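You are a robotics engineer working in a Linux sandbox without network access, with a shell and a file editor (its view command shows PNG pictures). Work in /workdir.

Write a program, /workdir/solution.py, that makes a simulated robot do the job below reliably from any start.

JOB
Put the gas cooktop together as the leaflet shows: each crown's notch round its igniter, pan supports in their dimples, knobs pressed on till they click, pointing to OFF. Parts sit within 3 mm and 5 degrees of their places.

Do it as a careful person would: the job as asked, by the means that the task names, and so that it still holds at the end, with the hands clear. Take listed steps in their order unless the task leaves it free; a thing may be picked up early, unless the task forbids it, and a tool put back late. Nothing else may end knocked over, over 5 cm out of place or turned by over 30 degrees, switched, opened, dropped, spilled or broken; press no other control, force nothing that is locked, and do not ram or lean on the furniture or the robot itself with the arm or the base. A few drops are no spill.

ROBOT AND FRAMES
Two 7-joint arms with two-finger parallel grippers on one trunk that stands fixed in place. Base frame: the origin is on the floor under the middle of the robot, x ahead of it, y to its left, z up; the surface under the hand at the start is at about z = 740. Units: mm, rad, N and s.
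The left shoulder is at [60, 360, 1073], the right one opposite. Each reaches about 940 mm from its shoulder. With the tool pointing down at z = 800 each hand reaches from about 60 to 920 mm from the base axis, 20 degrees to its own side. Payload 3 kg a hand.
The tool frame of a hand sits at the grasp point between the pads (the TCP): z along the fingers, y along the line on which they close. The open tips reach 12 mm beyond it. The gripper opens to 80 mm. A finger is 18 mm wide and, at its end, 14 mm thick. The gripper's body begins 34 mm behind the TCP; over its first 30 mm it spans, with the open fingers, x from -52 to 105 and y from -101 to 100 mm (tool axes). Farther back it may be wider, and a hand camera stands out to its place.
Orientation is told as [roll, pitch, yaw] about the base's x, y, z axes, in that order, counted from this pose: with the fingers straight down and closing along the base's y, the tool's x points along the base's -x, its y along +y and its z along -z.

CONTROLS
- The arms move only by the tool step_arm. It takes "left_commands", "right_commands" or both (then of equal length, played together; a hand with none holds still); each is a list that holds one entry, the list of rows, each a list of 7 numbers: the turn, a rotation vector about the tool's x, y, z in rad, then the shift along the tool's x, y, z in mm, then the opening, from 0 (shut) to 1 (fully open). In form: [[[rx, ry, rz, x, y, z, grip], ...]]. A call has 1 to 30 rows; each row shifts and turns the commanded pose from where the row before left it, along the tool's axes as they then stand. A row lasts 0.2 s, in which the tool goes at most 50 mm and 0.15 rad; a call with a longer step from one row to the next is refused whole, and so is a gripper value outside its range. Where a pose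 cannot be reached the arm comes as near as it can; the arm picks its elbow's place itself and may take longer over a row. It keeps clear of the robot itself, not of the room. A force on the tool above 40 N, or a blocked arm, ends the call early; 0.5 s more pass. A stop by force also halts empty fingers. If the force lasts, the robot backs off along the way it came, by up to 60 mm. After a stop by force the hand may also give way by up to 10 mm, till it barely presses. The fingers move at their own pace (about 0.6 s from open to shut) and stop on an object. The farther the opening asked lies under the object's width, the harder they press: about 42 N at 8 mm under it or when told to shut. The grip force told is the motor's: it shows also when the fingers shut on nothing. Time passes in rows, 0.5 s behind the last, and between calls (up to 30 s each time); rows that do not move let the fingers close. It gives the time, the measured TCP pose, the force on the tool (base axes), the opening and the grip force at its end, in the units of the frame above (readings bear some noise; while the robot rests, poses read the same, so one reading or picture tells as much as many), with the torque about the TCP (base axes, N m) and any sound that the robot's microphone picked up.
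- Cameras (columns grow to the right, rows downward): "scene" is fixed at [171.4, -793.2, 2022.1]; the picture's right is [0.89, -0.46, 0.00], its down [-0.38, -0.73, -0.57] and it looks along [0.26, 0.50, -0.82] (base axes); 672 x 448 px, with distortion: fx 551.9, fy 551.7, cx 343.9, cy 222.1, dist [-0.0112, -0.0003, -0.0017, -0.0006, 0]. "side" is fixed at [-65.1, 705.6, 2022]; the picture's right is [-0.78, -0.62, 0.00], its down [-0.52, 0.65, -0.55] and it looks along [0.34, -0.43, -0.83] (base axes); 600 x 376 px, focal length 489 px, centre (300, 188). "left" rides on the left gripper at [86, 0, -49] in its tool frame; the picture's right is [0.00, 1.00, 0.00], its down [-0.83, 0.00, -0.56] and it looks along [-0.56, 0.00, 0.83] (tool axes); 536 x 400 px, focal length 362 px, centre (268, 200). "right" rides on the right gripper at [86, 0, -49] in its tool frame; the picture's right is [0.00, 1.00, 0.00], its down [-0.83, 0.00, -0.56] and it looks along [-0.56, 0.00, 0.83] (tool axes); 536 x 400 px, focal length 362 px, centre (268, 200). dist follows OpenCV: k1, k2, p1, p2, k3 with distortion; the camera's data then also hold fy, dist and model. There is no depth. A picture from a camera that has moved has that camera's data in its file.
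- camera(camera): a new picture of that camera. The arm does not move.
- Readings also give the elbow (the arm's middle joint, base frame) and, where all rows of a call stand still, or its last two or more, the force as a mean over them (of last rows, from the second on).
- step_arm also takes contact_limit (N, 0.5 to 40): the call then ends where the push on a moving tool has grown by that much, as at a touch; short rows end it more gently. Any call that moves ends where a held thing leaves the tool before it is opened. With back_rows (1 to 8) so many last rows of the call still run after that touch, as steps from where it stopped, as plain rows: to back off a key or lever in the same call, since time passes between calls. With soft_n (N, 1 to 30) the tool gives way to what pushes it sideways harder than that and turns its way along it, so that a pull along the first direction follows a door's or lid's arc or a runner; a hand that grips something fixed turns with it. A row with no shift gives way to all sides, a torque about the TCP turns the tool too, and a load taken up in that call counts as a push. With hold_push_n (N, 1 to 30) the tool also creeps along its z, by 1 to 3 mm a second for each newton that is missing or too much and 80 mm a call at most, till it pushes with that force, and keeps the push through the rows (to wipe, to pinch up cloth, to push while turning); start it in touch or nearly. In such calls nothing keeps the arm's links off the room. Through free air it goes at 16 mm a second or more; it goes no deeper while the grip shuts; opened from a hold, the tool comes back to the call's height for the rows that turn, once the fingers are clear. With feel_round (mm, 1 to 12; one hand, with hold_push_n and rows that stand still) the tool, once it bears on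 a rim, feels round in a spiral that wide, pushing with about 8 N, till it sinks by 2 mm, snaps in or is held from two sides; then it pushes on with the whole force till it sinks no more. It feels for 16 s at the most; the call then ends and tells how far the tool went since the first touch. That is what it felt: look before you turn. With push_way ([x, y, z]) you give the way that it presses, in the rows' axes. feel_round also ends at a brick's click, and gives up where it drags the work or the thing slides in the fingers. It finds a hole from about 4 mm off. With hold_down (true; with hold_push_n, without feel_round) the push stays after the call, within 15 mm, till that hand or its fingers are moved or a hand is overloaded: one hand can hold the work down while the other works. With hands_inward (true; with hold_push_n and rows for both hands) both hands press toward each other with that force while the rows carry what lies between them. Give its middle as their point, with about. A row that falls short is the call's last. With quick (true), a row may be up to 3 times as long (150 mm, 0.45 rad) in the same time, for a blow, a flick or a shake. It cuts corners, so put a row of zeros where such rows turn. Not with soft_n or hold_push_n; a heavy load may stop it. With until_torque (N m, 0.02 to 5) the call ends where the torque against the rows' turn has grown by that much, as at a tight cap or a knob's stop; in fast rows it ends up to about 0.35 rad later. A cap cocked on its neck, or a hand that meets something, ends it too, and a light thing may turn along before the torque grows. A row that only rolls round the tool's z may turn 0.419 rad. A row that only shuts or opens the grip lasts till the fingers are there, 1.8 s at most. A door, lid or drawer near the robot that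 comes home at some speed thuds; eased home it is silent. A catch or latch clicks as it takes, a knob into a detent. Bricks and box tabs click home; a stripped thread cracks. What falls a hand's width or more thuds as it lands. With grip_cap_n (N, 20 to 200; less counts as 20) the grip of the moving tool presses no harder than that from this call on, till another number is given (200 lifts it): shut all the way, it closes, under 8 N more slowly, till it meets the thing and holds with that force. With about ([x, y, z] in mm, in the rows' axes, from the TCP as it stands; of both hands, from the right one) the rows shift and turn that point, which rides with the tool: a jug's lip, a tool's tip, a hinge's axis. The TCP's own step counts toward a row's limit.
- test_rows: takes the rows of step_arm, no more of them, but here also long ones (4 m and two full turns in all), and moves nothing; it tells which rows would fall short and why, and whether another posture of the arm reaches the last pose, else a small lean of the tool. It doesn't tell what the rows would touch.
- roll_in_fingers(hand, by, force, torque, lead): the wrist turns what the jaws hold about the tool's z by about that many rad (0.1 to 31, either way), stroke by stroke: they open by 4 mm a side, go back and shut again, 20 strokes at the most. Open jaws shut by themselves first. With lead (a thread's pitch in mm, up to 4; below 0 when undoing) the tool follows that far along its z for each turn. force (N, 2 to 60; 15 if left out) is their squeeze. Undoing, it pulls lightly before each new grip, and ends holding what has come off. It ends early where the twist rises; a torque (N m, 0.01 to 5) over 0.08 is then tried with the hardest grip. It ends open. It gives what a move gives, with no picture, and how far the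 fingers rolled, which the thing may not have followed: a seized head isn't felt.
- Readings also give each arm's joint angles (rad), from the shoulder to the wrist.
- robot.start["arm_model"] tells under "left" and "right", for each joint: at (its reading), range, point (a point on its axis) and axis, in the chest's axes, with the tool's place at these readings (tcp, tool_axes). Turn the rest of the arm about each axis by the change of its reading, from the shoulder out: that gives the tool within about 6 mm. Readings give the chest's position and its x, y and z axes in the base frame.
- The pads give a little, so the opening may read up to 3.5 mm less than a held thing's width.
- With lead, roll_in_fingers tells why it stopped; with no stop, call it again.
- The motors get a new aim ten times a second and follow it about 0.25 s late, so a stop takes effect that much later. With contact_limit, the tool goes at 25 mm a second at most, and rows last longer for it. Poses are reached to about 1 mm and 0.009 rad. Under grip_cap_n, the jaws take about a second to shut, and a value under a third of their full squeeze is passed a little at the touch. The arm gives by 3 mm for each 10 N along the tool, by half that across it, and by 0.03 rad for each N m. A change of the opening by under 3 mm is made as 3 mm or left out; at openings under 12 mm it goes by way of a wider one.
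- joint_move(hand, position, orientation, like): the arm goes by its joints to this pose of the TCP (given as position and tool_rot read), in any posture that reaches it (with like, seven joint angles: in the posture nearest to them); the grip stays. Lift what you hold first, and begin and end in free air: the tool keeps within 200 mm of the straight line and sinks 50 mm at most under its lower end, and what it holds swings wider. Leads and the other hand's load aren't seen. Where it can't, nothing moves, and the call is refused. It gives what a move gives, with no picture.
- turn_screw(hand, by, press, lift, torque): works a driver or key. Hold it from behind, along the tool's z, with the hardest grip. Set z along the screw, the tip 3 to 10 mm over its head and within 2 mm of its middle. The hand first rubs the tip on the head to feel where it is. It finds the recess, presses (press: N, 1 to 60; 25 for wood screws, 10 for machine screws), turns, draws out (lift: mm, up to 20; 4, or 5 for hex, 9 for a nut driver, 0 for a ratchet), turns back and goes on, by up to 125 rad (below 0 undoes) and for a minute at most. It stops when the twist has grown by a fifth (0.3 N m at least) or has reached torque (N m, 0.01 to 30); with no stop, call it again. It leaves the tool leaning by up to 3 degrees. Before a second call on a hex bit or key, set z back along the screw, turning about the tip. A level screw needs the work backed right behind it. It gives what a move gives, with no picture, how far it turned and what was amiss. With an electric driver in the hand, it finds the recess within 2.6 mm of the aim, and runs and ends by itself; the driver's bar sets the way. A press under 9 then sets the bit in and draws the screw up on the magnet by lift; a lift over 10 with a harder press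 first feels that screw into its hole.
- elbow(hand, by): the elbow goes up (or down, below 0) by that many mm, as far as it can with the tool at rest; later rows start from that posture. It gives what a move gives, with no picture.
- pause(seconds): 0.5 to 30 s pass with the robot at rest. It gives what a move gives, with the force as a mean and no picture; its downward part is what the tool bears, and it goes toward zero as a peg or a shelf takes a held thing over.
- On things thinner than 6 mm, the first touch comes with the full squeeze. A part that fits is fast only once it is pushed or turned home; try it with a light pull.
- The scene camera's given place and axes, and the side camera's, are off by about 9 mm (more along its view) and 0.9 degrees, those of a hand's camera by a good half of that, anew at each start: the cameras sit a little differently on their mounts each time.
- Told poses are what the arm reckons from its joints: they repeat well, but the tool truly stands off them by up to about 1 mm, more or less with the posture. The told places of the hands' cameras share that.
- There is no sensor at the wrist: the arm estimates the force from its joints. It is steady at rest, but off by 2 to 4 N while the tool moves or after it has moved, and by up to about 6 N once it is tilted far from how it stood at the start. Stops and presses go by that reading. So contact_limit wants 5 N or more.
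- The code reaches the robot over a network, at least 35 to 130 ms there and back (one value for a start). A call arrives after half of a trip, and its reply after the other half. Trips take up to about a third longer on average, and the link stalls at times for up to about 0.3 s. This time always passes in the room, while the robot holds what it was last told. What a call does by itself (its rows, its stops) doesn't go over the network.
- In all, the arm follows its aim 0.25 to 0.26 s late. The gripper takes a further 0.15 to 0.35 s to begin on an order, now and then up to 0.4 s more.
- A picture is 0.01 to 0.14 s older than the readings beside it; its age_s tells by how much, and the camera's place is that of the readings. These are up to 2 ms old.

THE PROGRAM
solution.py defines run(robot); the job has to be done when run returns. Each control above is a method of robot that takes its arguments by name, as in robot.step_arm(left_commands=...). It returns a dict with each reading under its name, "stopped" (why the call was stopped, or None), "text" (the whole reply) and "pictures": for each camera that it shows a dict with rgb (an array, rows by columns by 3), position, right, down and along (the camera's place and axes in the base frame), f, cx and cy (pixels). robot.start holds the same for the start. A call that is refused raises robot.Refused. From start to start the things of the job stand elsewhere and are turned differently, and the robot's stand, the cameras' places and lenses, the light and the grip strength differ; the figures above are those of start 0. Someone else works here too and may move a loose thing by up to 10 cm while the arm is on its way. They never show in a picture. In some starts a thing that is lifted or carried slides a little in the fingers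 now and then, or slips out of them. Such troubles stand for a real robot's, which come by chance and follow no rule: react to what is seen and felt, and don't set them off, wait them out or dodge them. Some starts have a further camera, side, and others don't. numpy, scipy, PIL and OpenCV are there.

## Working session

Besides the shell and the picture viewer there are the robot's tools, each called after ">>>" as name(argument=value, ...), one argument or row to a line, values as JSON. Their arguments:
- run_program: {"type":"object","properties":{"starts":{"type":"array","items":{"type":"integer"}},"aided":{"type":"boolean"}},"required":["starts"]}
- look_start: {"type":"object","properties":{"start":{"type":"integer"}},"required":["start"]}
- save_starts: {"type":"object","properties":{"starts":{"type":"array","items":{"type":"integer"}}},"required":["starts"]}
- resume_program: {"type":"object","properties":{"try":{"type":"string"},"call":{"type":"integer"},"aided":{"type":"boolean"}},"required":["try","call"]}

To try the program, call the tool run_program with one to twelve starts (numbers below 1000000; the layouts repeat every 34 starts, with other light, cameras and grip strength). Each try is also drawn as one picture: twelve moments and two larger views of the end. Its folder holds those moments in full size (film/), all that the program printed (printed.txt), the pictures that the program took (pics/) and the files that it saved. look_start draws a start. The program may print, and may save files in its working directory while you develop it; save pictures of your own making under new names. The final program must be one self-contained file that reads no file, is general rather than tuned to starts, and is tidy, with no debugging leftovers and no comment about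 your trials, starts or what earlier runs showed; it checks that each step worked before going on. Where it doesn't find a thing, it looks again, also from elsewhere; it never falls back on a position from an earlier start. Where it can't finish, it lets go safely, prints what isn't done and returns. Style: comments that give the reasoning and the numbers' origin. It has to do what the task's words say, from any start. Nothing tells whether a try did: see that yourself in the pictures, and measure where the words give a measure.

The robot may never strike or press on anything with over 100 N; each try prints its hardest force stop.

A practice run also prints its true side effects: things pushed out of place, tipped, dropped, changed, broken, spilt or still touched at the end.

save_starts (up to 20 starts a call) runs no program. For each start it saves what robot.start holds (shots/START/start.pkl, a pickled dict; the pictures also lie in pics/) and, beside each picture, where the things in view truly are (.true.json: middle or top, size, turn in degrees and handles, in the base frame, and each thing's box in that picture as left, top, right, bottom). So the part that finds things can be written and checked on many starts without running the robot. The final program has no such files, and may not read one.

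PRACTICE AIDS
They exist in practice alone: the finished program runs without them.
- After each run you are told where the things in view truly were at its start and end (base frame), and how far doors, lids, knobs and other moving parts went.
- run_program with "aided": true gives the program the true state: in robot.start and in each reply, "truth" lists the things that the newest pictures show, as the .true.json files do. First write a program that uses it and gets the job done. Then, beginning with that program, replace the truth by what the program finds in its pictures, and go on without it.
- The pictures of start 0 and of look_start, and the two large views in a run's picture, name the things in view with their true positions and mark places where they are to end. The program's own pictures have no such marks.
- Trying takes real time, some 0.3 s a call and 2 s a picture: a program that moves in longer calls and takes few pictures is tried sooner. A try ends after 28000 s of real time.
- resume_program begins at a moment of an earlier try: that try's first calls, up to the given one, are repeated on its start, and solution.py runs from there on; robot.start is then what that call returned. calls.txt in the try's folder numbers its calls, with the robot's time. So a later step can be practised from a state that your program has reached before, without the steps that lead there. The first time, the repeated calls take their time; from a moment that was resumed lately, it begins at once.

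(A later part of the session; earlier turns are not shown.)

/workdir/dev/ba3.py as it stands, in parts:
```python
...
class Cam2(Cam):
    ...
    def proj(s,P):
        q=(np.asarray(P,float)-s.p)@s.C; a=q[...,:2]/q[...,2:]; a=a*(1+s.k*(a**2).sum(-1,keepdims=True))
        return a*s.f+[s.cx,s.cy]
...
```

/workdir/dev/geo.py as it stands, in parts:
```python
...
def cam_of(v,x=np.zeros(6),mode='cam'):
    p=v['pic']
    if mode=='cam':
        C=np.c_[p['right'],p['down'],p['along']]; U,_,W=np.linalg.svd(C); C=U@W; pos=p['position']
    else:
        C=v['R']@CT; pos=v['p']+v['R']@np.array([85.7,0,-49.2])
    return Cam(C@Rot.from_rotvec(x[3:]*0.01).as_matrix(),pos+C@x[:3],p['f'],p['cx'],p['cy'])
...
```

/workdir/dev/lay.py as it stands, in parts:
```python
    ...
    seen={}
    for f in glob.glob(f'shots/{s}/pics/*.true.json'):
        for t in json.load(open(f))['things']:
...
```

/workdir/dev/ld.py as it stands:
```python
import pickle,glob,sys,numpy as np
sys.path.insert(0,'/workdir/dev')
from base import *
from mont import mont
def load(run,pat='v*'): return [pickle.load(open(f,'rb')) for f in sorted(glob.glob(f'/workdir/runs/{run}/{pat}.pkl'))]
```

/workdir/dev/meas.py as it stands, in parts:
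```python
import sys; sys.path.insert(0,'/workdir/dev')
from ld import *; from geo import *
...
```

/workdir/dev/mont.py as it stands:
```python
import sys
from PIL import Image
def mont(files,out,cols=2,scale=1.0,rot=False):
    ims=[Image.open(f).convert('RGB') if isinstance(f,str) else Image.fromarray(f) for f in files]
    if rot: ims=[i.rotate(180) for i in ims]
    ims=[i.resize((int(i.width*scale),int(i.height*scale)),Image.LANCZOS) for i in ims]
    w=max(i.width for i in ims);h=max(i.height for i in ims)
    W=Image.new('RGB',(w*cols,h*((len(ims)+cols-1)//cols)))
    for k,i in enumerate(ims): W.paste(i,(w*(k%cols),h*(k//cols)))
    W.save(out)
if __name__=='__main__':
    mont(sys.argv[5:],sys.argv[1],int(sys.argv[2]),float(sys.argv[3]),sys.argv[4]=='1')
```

>>> run_program(
  starts=[57,58,59,60,61,62,63,64,65,66,67],
  aided=true,
)

```text
start 57: the program ran to its end; ended at 11 s after 13 calls; force stops 0; side effects: none; picture: runs/011_start57/film.png
truly, at the start (base frame, mm): large burner crown middle [619.0, 271.0, 751.0], turned -95.0 degrees; large burner cap middle [573.0, 429.0, 746.0], turned -135.0 degrees; pan support middle [403.0, 359.0, 762.0], turned 87.0 degrees; spindle seal middle [664.0, -289.0, 744.0], turned 94.0 degrees; small burner crown middle [685.0, -361.0, 751.0], turned 161.0 degrees; small burner cap middle [700.0, -444.0, 746.0], turned -87.0 degrees; pan support middle [400.0, -432.0, 762.0], turned -160.0 degrees; spindle seal middle [776.0, -398.0, 744.0], turned 15.0 degrees; cooktop knob middle [833.0, -323.0, 753.0], turned 143.0 degrees; cooktop knob middle [787.0, -474.0, 753.0], turned -87.0 degrees; leaflet middle [758.0, -16.0, 873.0], turned -102.0 degrees
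truly, at the end (base frame, mm): large burner crown middle [619.0, 271.0, 751.0], turned -95.0 degrees; large burner cap middle [573.0, 429.0, 746.0], turned -135.0 degrees; pan support middle [403.0, 359.0, 762.0], turned 87.0 degrees; spindle seal middle [664.0, -289.0, 744.0], turned 94.0 degrees; small burner crown middle [685.0, -361.0, 751.0], turned 161.0 degrees; small burner cap middle [700.0, -444.0, 746.0], turned -87.0 degrees; pan support middle [400.0, -432.0, 762.0], turned -160.0 degrees; spindle seal middle [776.0, -398.0, 744.0], turned 15.0 degrees; cooktop knob middle [833.0, -323.0, 753.0], turned 143.0 degrees; cooktop knob middle [787.0, -474.0, 753.0], turned -87.0 degrees

start 58: the program ran to its end; ended at 11 s after 13 calls; force stops 0; side effects: none; picture: runs/011_start58/film.png
truly, at the start (base frame, mm): large burner crown middle [791.0, 347.0, 751.0], turned 2.0 degrees; large burner cap middle [686.0, 430.0, 746.0], turned -76.0 degrees; pan support middle [508.0, 524.0, 762.0], turned -105.0 degrees; spindle seal middle [804.0, -341.0, 744.0], turned -1.0 degrees; small burner crown middle [709.0, -299.0, 751.0], turned -92.0 degrees; small burner cap middle [729.0, -411.0, 746.0], turned 121.0 degrees; pan support middle [524.0, -411.0, 762.0], turned -27.0 degrees; spindle seal middle [810.0, -155.0, 744.0], turned 41.0 degrees; cooktop knob middle [839.0, -254.0, 753.0], turned -57.0 degrees; cooktop knob middle [894.0, -485.0, 753.0], turned -17.0 degrees
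truly, at the end (base frame, mm): large burner crown middle [791.0, 347.0, 751.0], turned 2.0 degrees; large burner cap middle [686.0, 430.0, 746.0], turned -76.0 degrees; pan support middle [508.0, 524.0, 762.0], turned -105.0 degrees; spindle seal middle [804.0, -341.0, 744.0], turned -1.0 degrees; small burner crown middle [709.0, -299.0, 751.0], turned -92.0 degrees; small burner cap middle [729.0, -411.0, 746.0], turned 121.0 degrees; pan support middle [524.0, -411.0, 762.0], turned -27.0 degrees; spindle seal middle [810.0, -155.0, 744.0], turned 41.0 degrees; cooktop knob middle [839.0, -254.0, 753.0], turned -57.0 degrees; cooktop knob middle [894.0, -485.0, 753.0], turned -17.0 degrees

start 59: the program ran to its end; ended at 12 s after 13 calls; force stops 0; side effects: none; picture: runs/011_start59/film.png
truly, at the start (base frame, mm): large burner crown middle [550.0, 446.0, 751.0], turned -169.0 degrees; large burner cap middle [771.0, 507.0, 746.0], turned -136.0 degrees; pan support middle [362.0, 451.0, 762.0], turned -75.0 degrees; spindle seal middle [827.0, -153.0, 744.0], turned 32.0 degrees; small burner crown middle [898.0, -229.0, 751.0], turned 38.0 degrees; small burner cap middle [575.0, -393.0, 746.0], turned 173.0 degrees; pan support middle [363.0, -385.0, 762.0], turned 73.0 degrees; spindle seal middle [733.0, -452.0, 744.0], turned -87.0 degrees; cooktop knob middle [637.0, -255.0, 753.0], turned -33.0 degrees; cooktop knob middle [646.0, -132.0, 753.0], turned 115.0 degrees; leaflet middle [797.0, 142.0, 873.0], turned -91.0 degrees
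truly, at the end (base frame, mm): large burner crown middle [550.0, 446.0, 751.0], turned -169.0 degrees; large burner cap middle [771.0, 507.0, 746.0], turned -136.0 degrees; pan support middle [362.0, 451.0, 762.0], turned -75.0 degrees; spindle seal middle [827.0, -153.0, 744.0], turned 32.0 degrees; small burner crown middle [898.0, -229.0, 751.0], turned 38.0 degrees; small burner cap middle [575.0, -393.0, 746.0], turned 173.0 degrees; pan support middle [363.0, -385.0, 762.0], turned 73.0 degrees; spindle seal middle [733.0, -452.0, 744.0], turned -87.0 degrees; cooktop knob middle [637.0, -255.0, 753.0], turned -33.0 degrees; cooktop knob middle [646.0, -132.0, 753.0], turned 115.0 degrees

start 60: the program ran to its end; ended at 10 s after 13 calls; force stops 0; side effects: none; picture: runs/011_start60/film.png
truly, at the start (base frame, mm): large burner crown middle [624.0, 432.0, 751.0], turned -23.0 degrees; large burner cap middle [747.0, 580.0, 746.0], turned 80.0 degrees; pan support middle [436.0, 540.0, 762.0], turned -22.0 degrees; spindle seal middle [688.0, -114.0, 744.0], turned -125.0 degrees; small burner crown middle [597.0, -232.0, 751.0], turned 178.0 degrees; small burner cap middle [597.0, -314.0, 746.0], turned 26.0 degrees; pan support middle [413.0, -353.0, 762.0], turned -113.0 degrees; spindle seal middle [845.0, -109.0, 744.0], turned -85.0 degrees; cooktop knob middle [859.0, -256.0, 753.0], turned -16.0 degrees; cooktop knob middle [773.0, -369.0, 753.0], turned 90.0 degrees; leaflet middle [826.0, 165.0, 873.0], turned -92.0 degrees
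truly, at the end (base frame, mm): large burner crown middle [624.0, 432.0, 751.0], turned -23.0 degrees; large burner cap middle [747.0, 580.0, 746.0], turned 80.0 degrees; pan support middle [436.0, 540.0, 762.0], turned -22.0 degrees; spindle seal middle [688.0, -114.0, 744.0], turned -125.0 degrees; small burner crown middle [597.0, -232.0, 751.0], turned 178.0 degrees; small burner cap middle [597.0, -314.0, 746.0], turned 26.0 degrees; pan support middle [413.0, -353.0, 762.0], turned -113.0 degrees; spindle seal middle [845.0, -109.0, 744.0], turned -85.0 degrees; cooktop knob middle [859.0, -256.0, 753.0], turned -16.0 degrees; cooktop knob middle [773.0, -369.0, 753.0], turned 90.0 degrees

start 61: the program ran to its end; ended at 10 s after 13 calls; force stops 0; side effects: none; picture: runs/011_start61/film.png
truly, at the start (base frame, mm): large burner crown middle [534.0, 289.0, 751.0], turned -121.0 degrees; large burner cap middle [668.0, 415.0, 746.0], turned -178.0 degrees; pan support middle [370.0, 429.0, 762.0], turned 5.0 degrees; spindle seal middle [714.0, -454.0, 744.0], turned 127.0 degrees; small burner crown middle [691.0, -253.0, 751.0], turned 88.0 degrees; small burner cap middle [693.0, -571.0, 746.0], turned 139.0 degrees; pan support middle [447.0, -545.0, 762.0], turned 84.0 degrees; spindle seal middle [652.0, -126.0, 744.0], turned 51.0 degrees; cooktop knob middle [730.0, -327.0, 753.0], turned 86.0 degrees; cooktop knob middle [507.0, -400.0, 753.0], turned -156.0 degrees; leaflet middle [809.0, 22.0, 873.0], turned -93.0 degrees
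truly, at the end (base frame, mm): large burner crown middle [534.0, 289.0, 751.0], turned -121.0 degrees; large burner cap middle [668.0, 415.0, 746.0], turned -178.0 degrees; pan support middle [370.0, 429.0, 762.0], turned 5.0 degrees; spindle seal middle [714.0, -454.0, 744.0], turned 127.0 degrees; small burner crown middle [691.0, -253.0, 751.0], turned 88.0 degrees; small burner cap middle [693.0, -571.0, 746.0], turned 139.0 degrees; pan support middle [447.0, -545.0, 762.0], turned 84.0 degrees; spindle seal middle [652.0, -126.0, 744.0], turned 51.0 degrees; cooktop knob middle [730.0, -327.0, 753.0], turned 86.0 degrees; cooktop knob middle [507.0, -400.0, 753.0], turned -156.0 degrees

start 62: the program ran to its end; ended at 11 s after 13 calls; force stops 0; side effects: none; picture: runs/011_start62/film.png
truly, at the start (base frame, mm): large burner crown middle [558.0, 397.0, 751.0], turned 163.0 degrees; large burner cap middle [669.0, 551.0, 746.0], turned 159.0 degrees; pan support middle [389.0, 513.0, 762.0], turned -7.0 degrees; spindle seal middle [617.0, -242.0, 744.0], turned 74.0 degrees; small burner crown middle [522.0, -227.0, 751.0], turned -93.0 degrees; small burner cap middle [746.0, -273.0, 746.0], turned -134.0 degrees; pan support middle [421.0, -411.0, 762.0], turned -94.0 degrees; spindle seal middle [635.0, -315.0, 744.0], turned 138.0 degrees; cooktop knob middle [873.0, -303.0, 753.0], turned -32.0 degrees; cooktop knob middle [590.0, -438.0, 753.0], turned 89.0 degrees; leaflet middle [726.0, 103.0, 873.0], turned -90.0 degrees
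truly, at the end (base frame, mm): large burner crown middle [558.0, 397.0, 751.0], turned 163.0 degrees; large burner cap middle [669.0, 551.0, 746.0], turned 159.0 degrees; pan support middle [389.0, 513.0, 762.0], turned -7.0 degrees; spindle seal middle [617.0, -242.0, 744.0], turned 74.0 degrees; small burner crown middle [522.0, -227.0, 751.0], turned -93.0 degrees; small burner cap middle [746.0, -273.0, 746.0], turned -134.0 degrees; pan support middle [421.0, -411.0, 762.0], turned -94.0 degrees; spindle seal middle [635.0, -315.0, 744.0], turned 138.0 degrees; cooktop knob middle [873.0, -303.0, 753.0], turned -32.0 degrees; cooktop knob middle [590.0, -438.0, 753.0], turned 89.0 degrees

start 63: the program ran to its end; ended at 11 s after 13 calls; force stops 0; side effects: none; picture: runs/011_start63/film.png
truly, at the start (base frame, mm): large burner crown middle [724.0, 433.0, 751.0], turned -48.0 degrees; large burner cap middle [890.0, 578.0, 746.0], turned 117.0 degrees; pan support middle [510.0, 485.0, 762.0], turned 129.0 degrees; spindle seal middle [760.0, -222.0, 744.0], turned 57.0 degrees; small burner crown middle [842.0, -227.0, 751.0], turned -146.0 degrees; small burner cap middle [837.0, -388.0, 746.0], turned -36.0 degrees; pan support middle [527.0, -413.0, 762.0], turned 3.0 degrees; spindle seal middle [930.0, -216.0, 744.0], turned -71.0 degrees; cooktop knob middle [843.0, -302.0, 753.0], turned 10.0 degrees; cooktop knob middle [676.0, -286.0, 753.0], turned 135.0 degrees
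truly, at the end (base frame, mm): large burner crown middle [724.0, 433.0, 751.0], turned -48.0 degrees; large burner cap middle [890.0, 578.0, 746.0], turned 117.0 degrees; pan support middle [510.0, 485.0, 762.0], turned 129.0 degrees; spindle seal middle [760.0, -222.0, 744.0], turned 57.0 degrees; small burner crown middle [842.0, -227.0, 751.0], turned -146.0 degrees; small burner cap middle [837.0, -388.0, 746.0], turned -36.0 degrees; pan support middle [527.0, -413.0, 762.0], turned 3.0 degrees; spindle seal middle [930.0, -216.0, 744.0], turned -71.0 degrees; cooktop knob middle [843.0, -302.0, 753.0], turned 10.0 degrees; cooktop knob middle [676.0, -286.0, 753.0], turned 135.0 degrees

start 64: the program ran to its end; ended at 11 s after 13 calls; force stops 0; side effects: none; picture: runs/011_start64/film.png
truly, at the start (base frame, mm): large burner crown middle [713.0, 375.0, 751.0], turned 165.0 degrees; large burner cap middle [560.0, 443.0, 746.0], turned 20.0 degrees; pan support middle [353.0, 539.0, 762.0], turned -15.0 degrees; spindle seal middle [473.0, -254.0, 744.0], turned -43.0 degrees; small burner crown middle [633.0, -469.0, 751.0], turned -82.0 degrees; small burner cap middle [823.0, -323.0, 746.0], turned -65.0 degrees; pan support middle [464.0, -404.0, 762.0], turned -167.0 degrees; spindle seal middle [641.0, -196.0, 744.0], turned -8.0 degrees; cooktop knob middle [570.0, -226.0, 753.0], turned 178.0 degrees; cooktop knob middle [663.0, -281.0, 753.0], turned 103.0 degrees; leaflet middle [739.0, 49.0, 873.0], turned -94.0 degrees
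truly, at the end (base frame, mm): large burner crown middle [713.0, 375.0, 751.0], turned 165.0 degrees; large burner cap middle [560.0, 443.0, 746.0], turned 20.0 degrees; pan support middle [353.0, 539.0, 762.0], turned -15.0 degrees; spindle seal middle [473.0, -254.0, 744.0], turned -43.0 degrees; small burner crown middle [633.0, -469.0, 751.0], turned -82.0 degrees; small burner cap middle [823.0, -323.0, 746.0], turned -65.0 degrees; pan support middle [464.0, -404.0, 762.0], turned -167.0 degrees; spindle seal middle [641.0, -196.0, 744.0], turned -8.0 degrees; cooktop knob middle [570.0, -226.0, 753.0], turned 178.0 degrees; cooktop knob middle [663.0, -281.0, 753.0], turned 103.0 degrees

start 65: the program ran to its end; ended at 11 s after 13 calls; force stops 0; side effects: none; picture: runs/011_start65/film.png
truly, at the start (base frame, mm): large burner crown middle [562.0, 381.0, 751.0], turned -63.0 degrees; large burner cap middle [539.0, 580.0, 746.0], turned -21.0 degrees; pan support middle [376.0, 483.0, 762.0], turned -96.0 degrees; spindle seal middle [732.0, -224.0, 744.0], turned -44.0 degrees; small burner crown middle [626.0, -251.0, 751.0], turned -156.0 degrees; small burner cap middle [528.0, -433.0, 746.0], turned 80.0 degrees; pan support middle [361.0, -361.0, 762.0], turned -100.0 degrees; spindle seal middle [759.0, -377.0, 744.0], turned -76.0 degrees; cooktop knob middle [734.0, -457.0, 753.0], turned 129.0 degrees; cooktop knob middle [513.0, -317.0, 753.0], turned -47.0 degrees; leaflet middle [783.0, 105.0, 873.0], turned -78.0 degrees
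truly, at the end (base frame, mm): large burner crown middle [562.0, 381.0, 751.0], turned -63.0 degrees; large burner cap middle [539.0, 580.0, 746.0], turned -21.0 degrees; pan support middle [376.0, 483.0, 762.0], turned -96.0 degrees; spindle seal middle [732.0, -224.0, 744.0], turned -44.0 degrees; small burner crown middle [626.0, -251.0, 751.0], turned -156.0 degrees; small burner cap middle [528.0, -433.0, 746.0], turned 80.0 degrees; pan support middle [361.0, -361.0, 762.0], turned -100.0 degrees; spindle seal middle [759.0, -377.0, 744.0], turned -76.0 degrees; cooktop knob middle [734.0, -457.0, 753.0], turned 129.0 degrees; cooktop knob middle [513.0, -317.0, 753.0], turned -47.0 degrees

start 66: the program ran to its end; ended at 12 s after 13 calls; force stops 0; side effects: none; picture: runs/011_start66/film.png
truly, at the start (base frame, mm): large burner crown middle [740.0, 441.0, 751.0], turned -62.0 degrees; large burner cap middle [692.0, 554.0, 746.0], turned -65.0 degrees; pan support middle [457.0, 571.0, 762.0], turned 121.0 degrees; spindle seal middle [635.0, -260.0, 744.0], turned -19.0 degrees; small burner crown middle [584.0, -190.0, 751.0], turned 149.0 degrees; small burner cap middle [786.0, -223.0, 746.0], turned 88.0 degrees; pan support middle [424.0, -291.0, 762.0], turned -96.0 degrees; spindle seal middle [564.0, -404.0, 744.0], turned 93.0 degrees; cooktop knob middle [719.0, -445.0, 753.0], turned 25.0 degrees; cooktop knob middle [626.0, -317.0, 753.0], turned -79.0 degrees; leaflet middle [802.0, 139.0, 873.0], turned -100.0 degrees
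truly, at the end (base frame, mm): large burner crown middle [740.0, 441.0, 751.0], turned -62.0 degrees; large burner cap middle [692.0, 554.0, 746.0], turned -65.0 degrees; pan support middle [457.0, 571.0, 762.0], turned 121.0 degrees; spindle seal middle [635.0, -260.0, 744.0], turned -19.0 degrees; small burner crown middle [584.0, -190.0, 751.0], turned 149.0 degrees; small burner cap middle [786.0, -223.0, 746.0], turned 88.0 degrees; pan support middle [424.0, -291.0, 762.0], turned -96.0 degrees; spindle seal middle [564.0, -404.0, 744.0], turned 93.0 degrees; cooktop knob middle [719.0, -445.0, 753.0], turned 25.0 degrees; cooktop knob middle [626.0, -317.0, 753.0], turned -79.0 degrees

start 67: the program ran to its end; ended at 11 s after 13 calls; force stops 0; side effects: none; picture: runs/011_start67/film.png
truly, at the start (base frame, mm): large burner crown middle [586.0, 374.0, 751.0], turned -40.0 degrees; large burner cap middle [512.0, 512.0, 746.0], turned 88.0 degrees; pan support middle [310.0, 467.0, 762.0], turned -151.0 degrees; spindle seal middle [631.0, -540.0, 744.0], turned 25.0 degrees; small burner crown middle [611.0, -403.0, 751.0], turned -55.0 degrees; small burner cap middle [689.0, -325.0, 746.0], turned -89.0 degrees; pan support middle [434.0, -476.0, 762.0], turned -63.0 degrees; spindle seal middle [614.0, -318.0, 744.0], turned 86.0 degrees; cooktop knob middle [859.0, -258.0, 753.0], turned 55.0 degrees; cooktop knob middle [714.0, -471.0, 753.0], turned 107.0 degrees; leaflet middle [694.0, -29.0, 873.0], turned -94.0 degrees
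truly, at the end (base frame, mm): large burner crown middle [586.0, 374.0, 751.0], turned -40.0 degrees; large burner cap middle [512.0, 512.0, 746.0], turned 88.0 degrees; pan support middle [310.0, 467.0, 762.0], turned -151.0 degrees; spindle seal middle [631.0, -540.0, 744.0], turned 25.0 degrees; small burner crown middle [611.0, -403.0, 751.0], turned -55.0 degrees; small burner cap middle [689.0, -325.0, 746.0], turned -89.0 degrees; pan support middle [434.0, -476.0, 762.0], turned -63.0 degrees; spindle seal middle [614.0, -318.0, 744.0], turned 86.0 degrees; cooktop knob middle [859.0, -258.0, 753.0], turned 55.0 degrees; cooktop knob middle [714.0, -471.0, 753.0], turned 107.0 degrees; leaflet middle [694.0, -29.0, 873.0], turned -94.0 degrees
```

```bash
cd /workdir
python3 - <<'E'
import sys; sys.path.insert(0,'dev')
from ld import *
import json,os
T={}
for s in range(34):
    seen={}
    things=[t for f in glob.glob(f'shots/{s}/pics/*.true.json') for t in json.load(open(f))['things']]
    run=os.path.basename(glob.glob(f'runs/0*_start{s+34}')[0])
    for v in load(run,'s*'): things+=v['truth'] or []
    for t in things:
        if not any(k[0]==t['name'] and np.linalg.norm(np.subtract(k[1],t['centre']))<10 for k in seen): seen[(t['name'],tuple(t['centre']))]=t
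    T[s]=list(seen.values())
    o=[(t['name'][:7],t['centre'][:2],t['yaw']) for t in T[s] if t['name']=='burner carton']
    if o or not any(t['name']=='leaflet' for t in T[s]): print(s,len(T[s]),o,any(t['name']=='leaflet' for t in T[s]),[t['size'] for t in T[s] if t['name']=='burner carton'])
print({t['name'] for s in T for t in T[s]})
pickle.dump(T,open('dev/truth.pkl','wb'))
V=load('009_start36','s*')+load('009_start39','s*')
o=[2,4,3,5,0,6,1,7]; o=[4,2,5,3,6,0,7,1]
mont([V[i]['pic']['rgb'] for i in o]+[V[8+i]['pic']['rgb'] for i in o],'v/a.png',4,0.9,True)
E
```

```text
12 10 [] False []
24 10 [] False []
{'pan support', 'small burner cap', 'cooktop knob', 'leaflet', 'small burner crown', 'large burner crown', 'spindle seal', 'large burner cap'}
```

View /workdir/v/a.png

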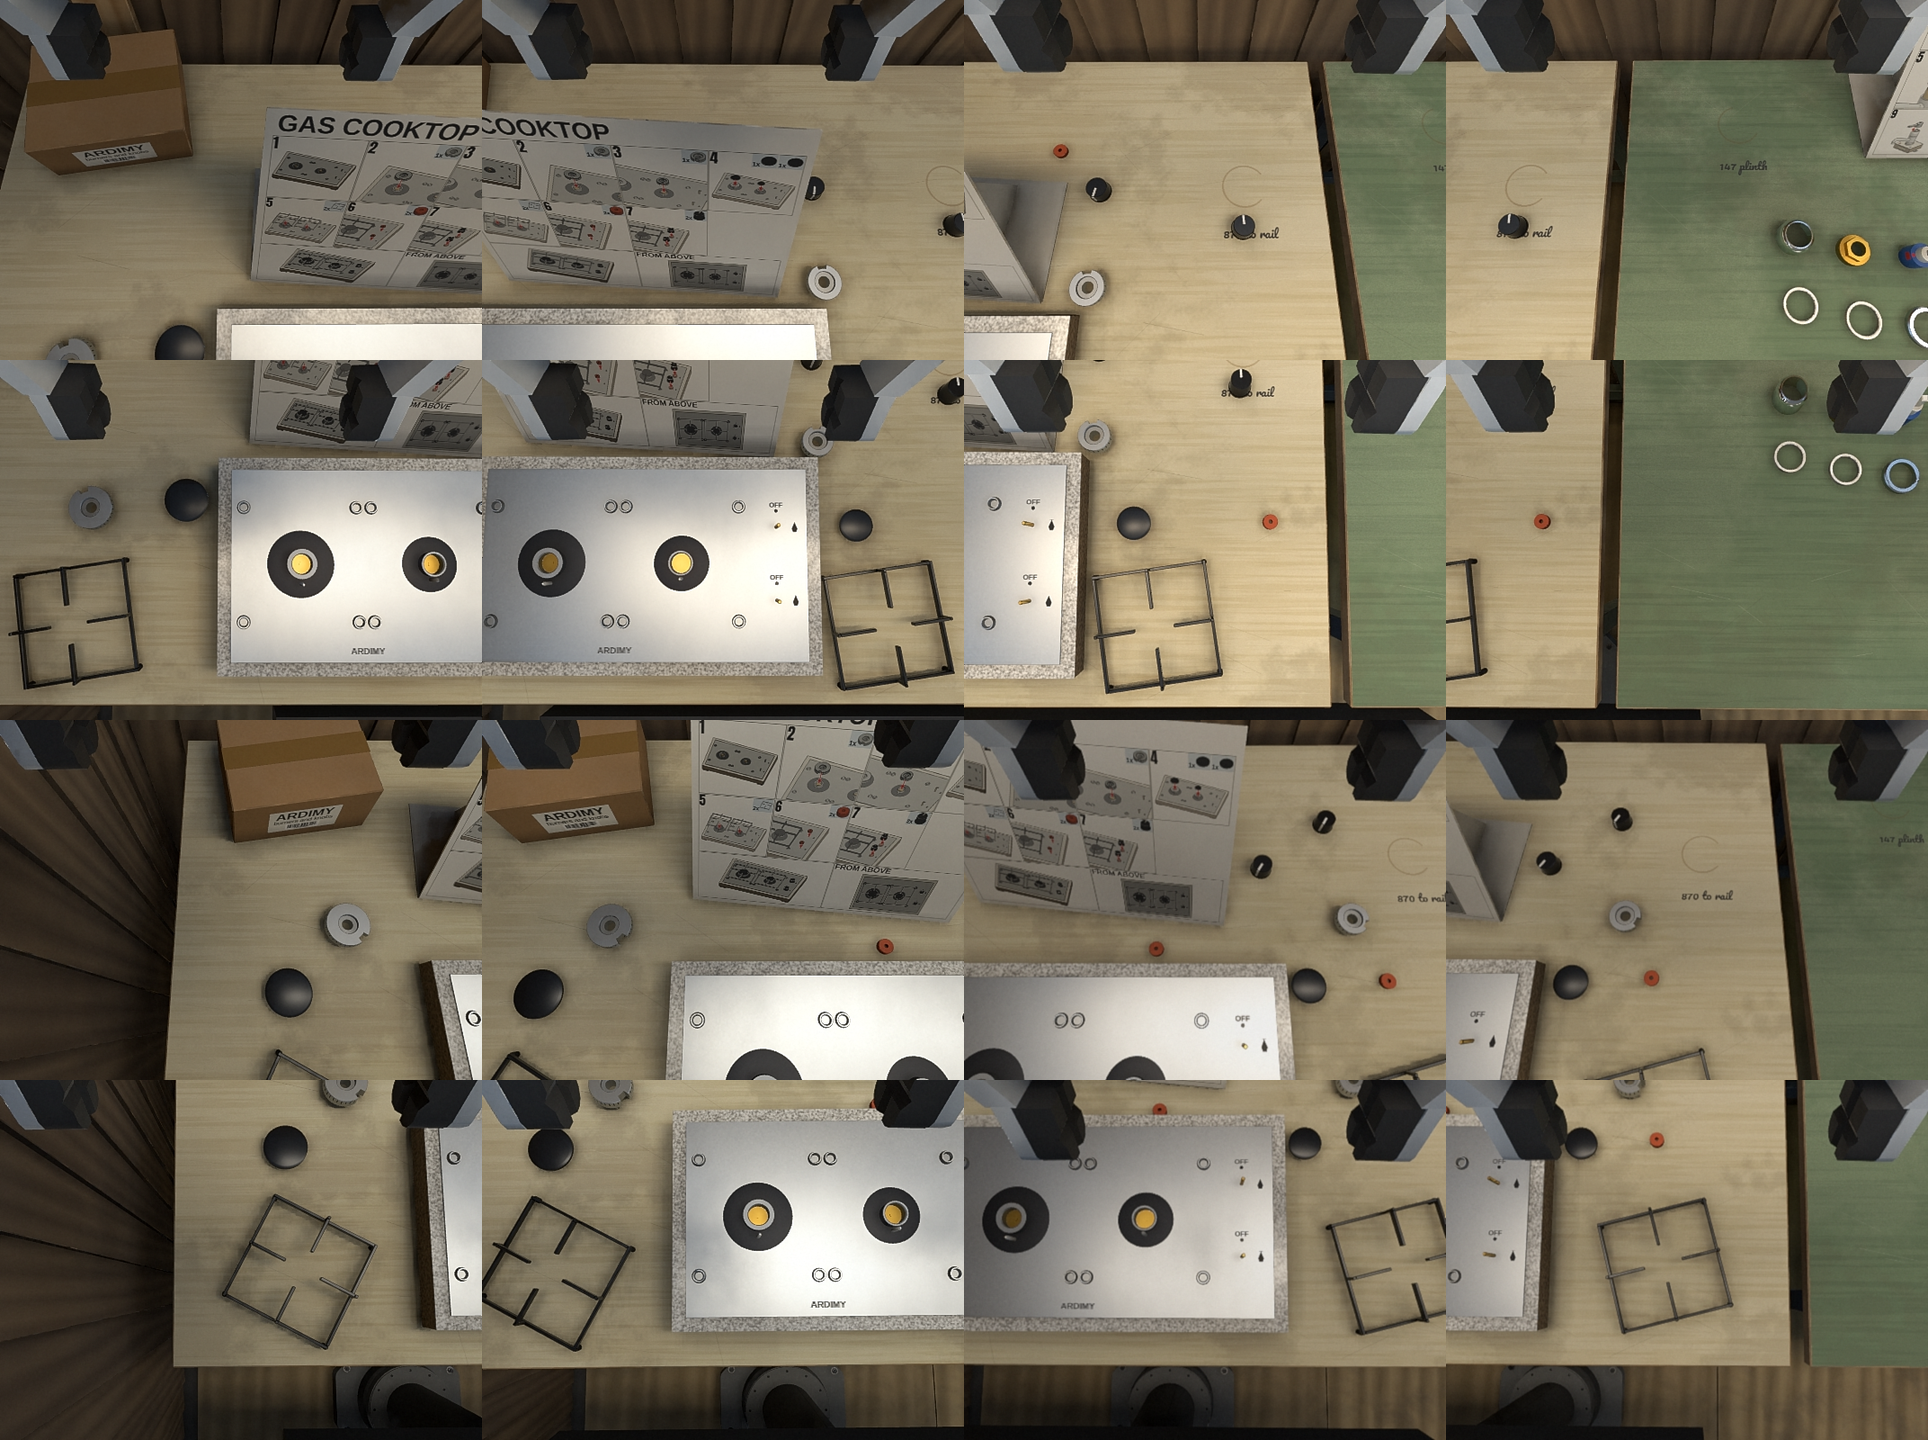

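```bash
cd /workdir; cat > dev/maps.py <<'E'
import sys,os; sys.path.insert(0,'/workdir/dev')
from meas import *
T=pickle.load(open('/workdir/dev/truth.pkl','rb'))
def survey(s): return load(os.path.basename(glob.glob(f'/workdir/runs/0[01]*_start{s+34}')[0]),'s[0-3]*')
def top(v,z,res=3.):
    X,Y=np.meshgrid(np.arange(1250,100,-res),np.arange(1050,-850,-res),indexing='ij'); cam=cam_of(v)
    P=np.stack([X,Y,0*X+z],-1); uv=cam.proj(P).astype(np.float32)
    ok=(uv[...,0]>0)&(uv[...,0]<535)&(uv[...,1]>0)&(uv[...,1]<399)&~((uv[...,1]>270)&(abs(uv[...,0]-268)>90))
    return cv2.remap(v['pic']['rgb'],uv[...,0],uv[...,1],cv2.INTER_LINEAR),ok/np.linalg.norm(P-cam.p,axis=-1)
def mosaic(s):
    r=[top(v,740) for v in survey(s)]; W=np.array([w for _,w in r]); I=np.array([i for i,_ in r])
    return (np.take_along_axis(I,W.argmax(0)[None,...,None],0)[0]*(W.max(0)>0)[...,None]).astype(np.uint8)
if __name__=='__main__':
    ims=[]
    for s in (2,3,10,12,16,22,24,29,33):
        im=mosaic(s).copy(); px=lambda x,y:(int((1050-y)/3),int((1250-x)/3))
        for y in (-360,360): cv2.circle(im,px(60,y),800//3,(0,255,255),1)
        for x in range(200,1300,100):
            for y in range(-800,1100,100): cv2.circle(im,px(x,y),1,(255,0,0) if y and x!=500 else (0,255,255),-1)
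        for t in T[s]:
            if t['name']=='leaflet': cv2.polylines(im,[np.array([px(*(np.array(t['centre'][:2])+rz(np.radians(t['yaw']))[:2,:2]@[a*210,b*96.5])) for a,b in((1,1),(1,-1),(-1,-1),(-1,1))])],True,(255,0,255))
        cv2.putText(im,str(s),(5,25),0,.8,(255,255,255),2); ims.append(im)
    mont(ims,'/workdir/v/a.png',3)
E
python3 dev/maps.py
```

```text
(no output)
```

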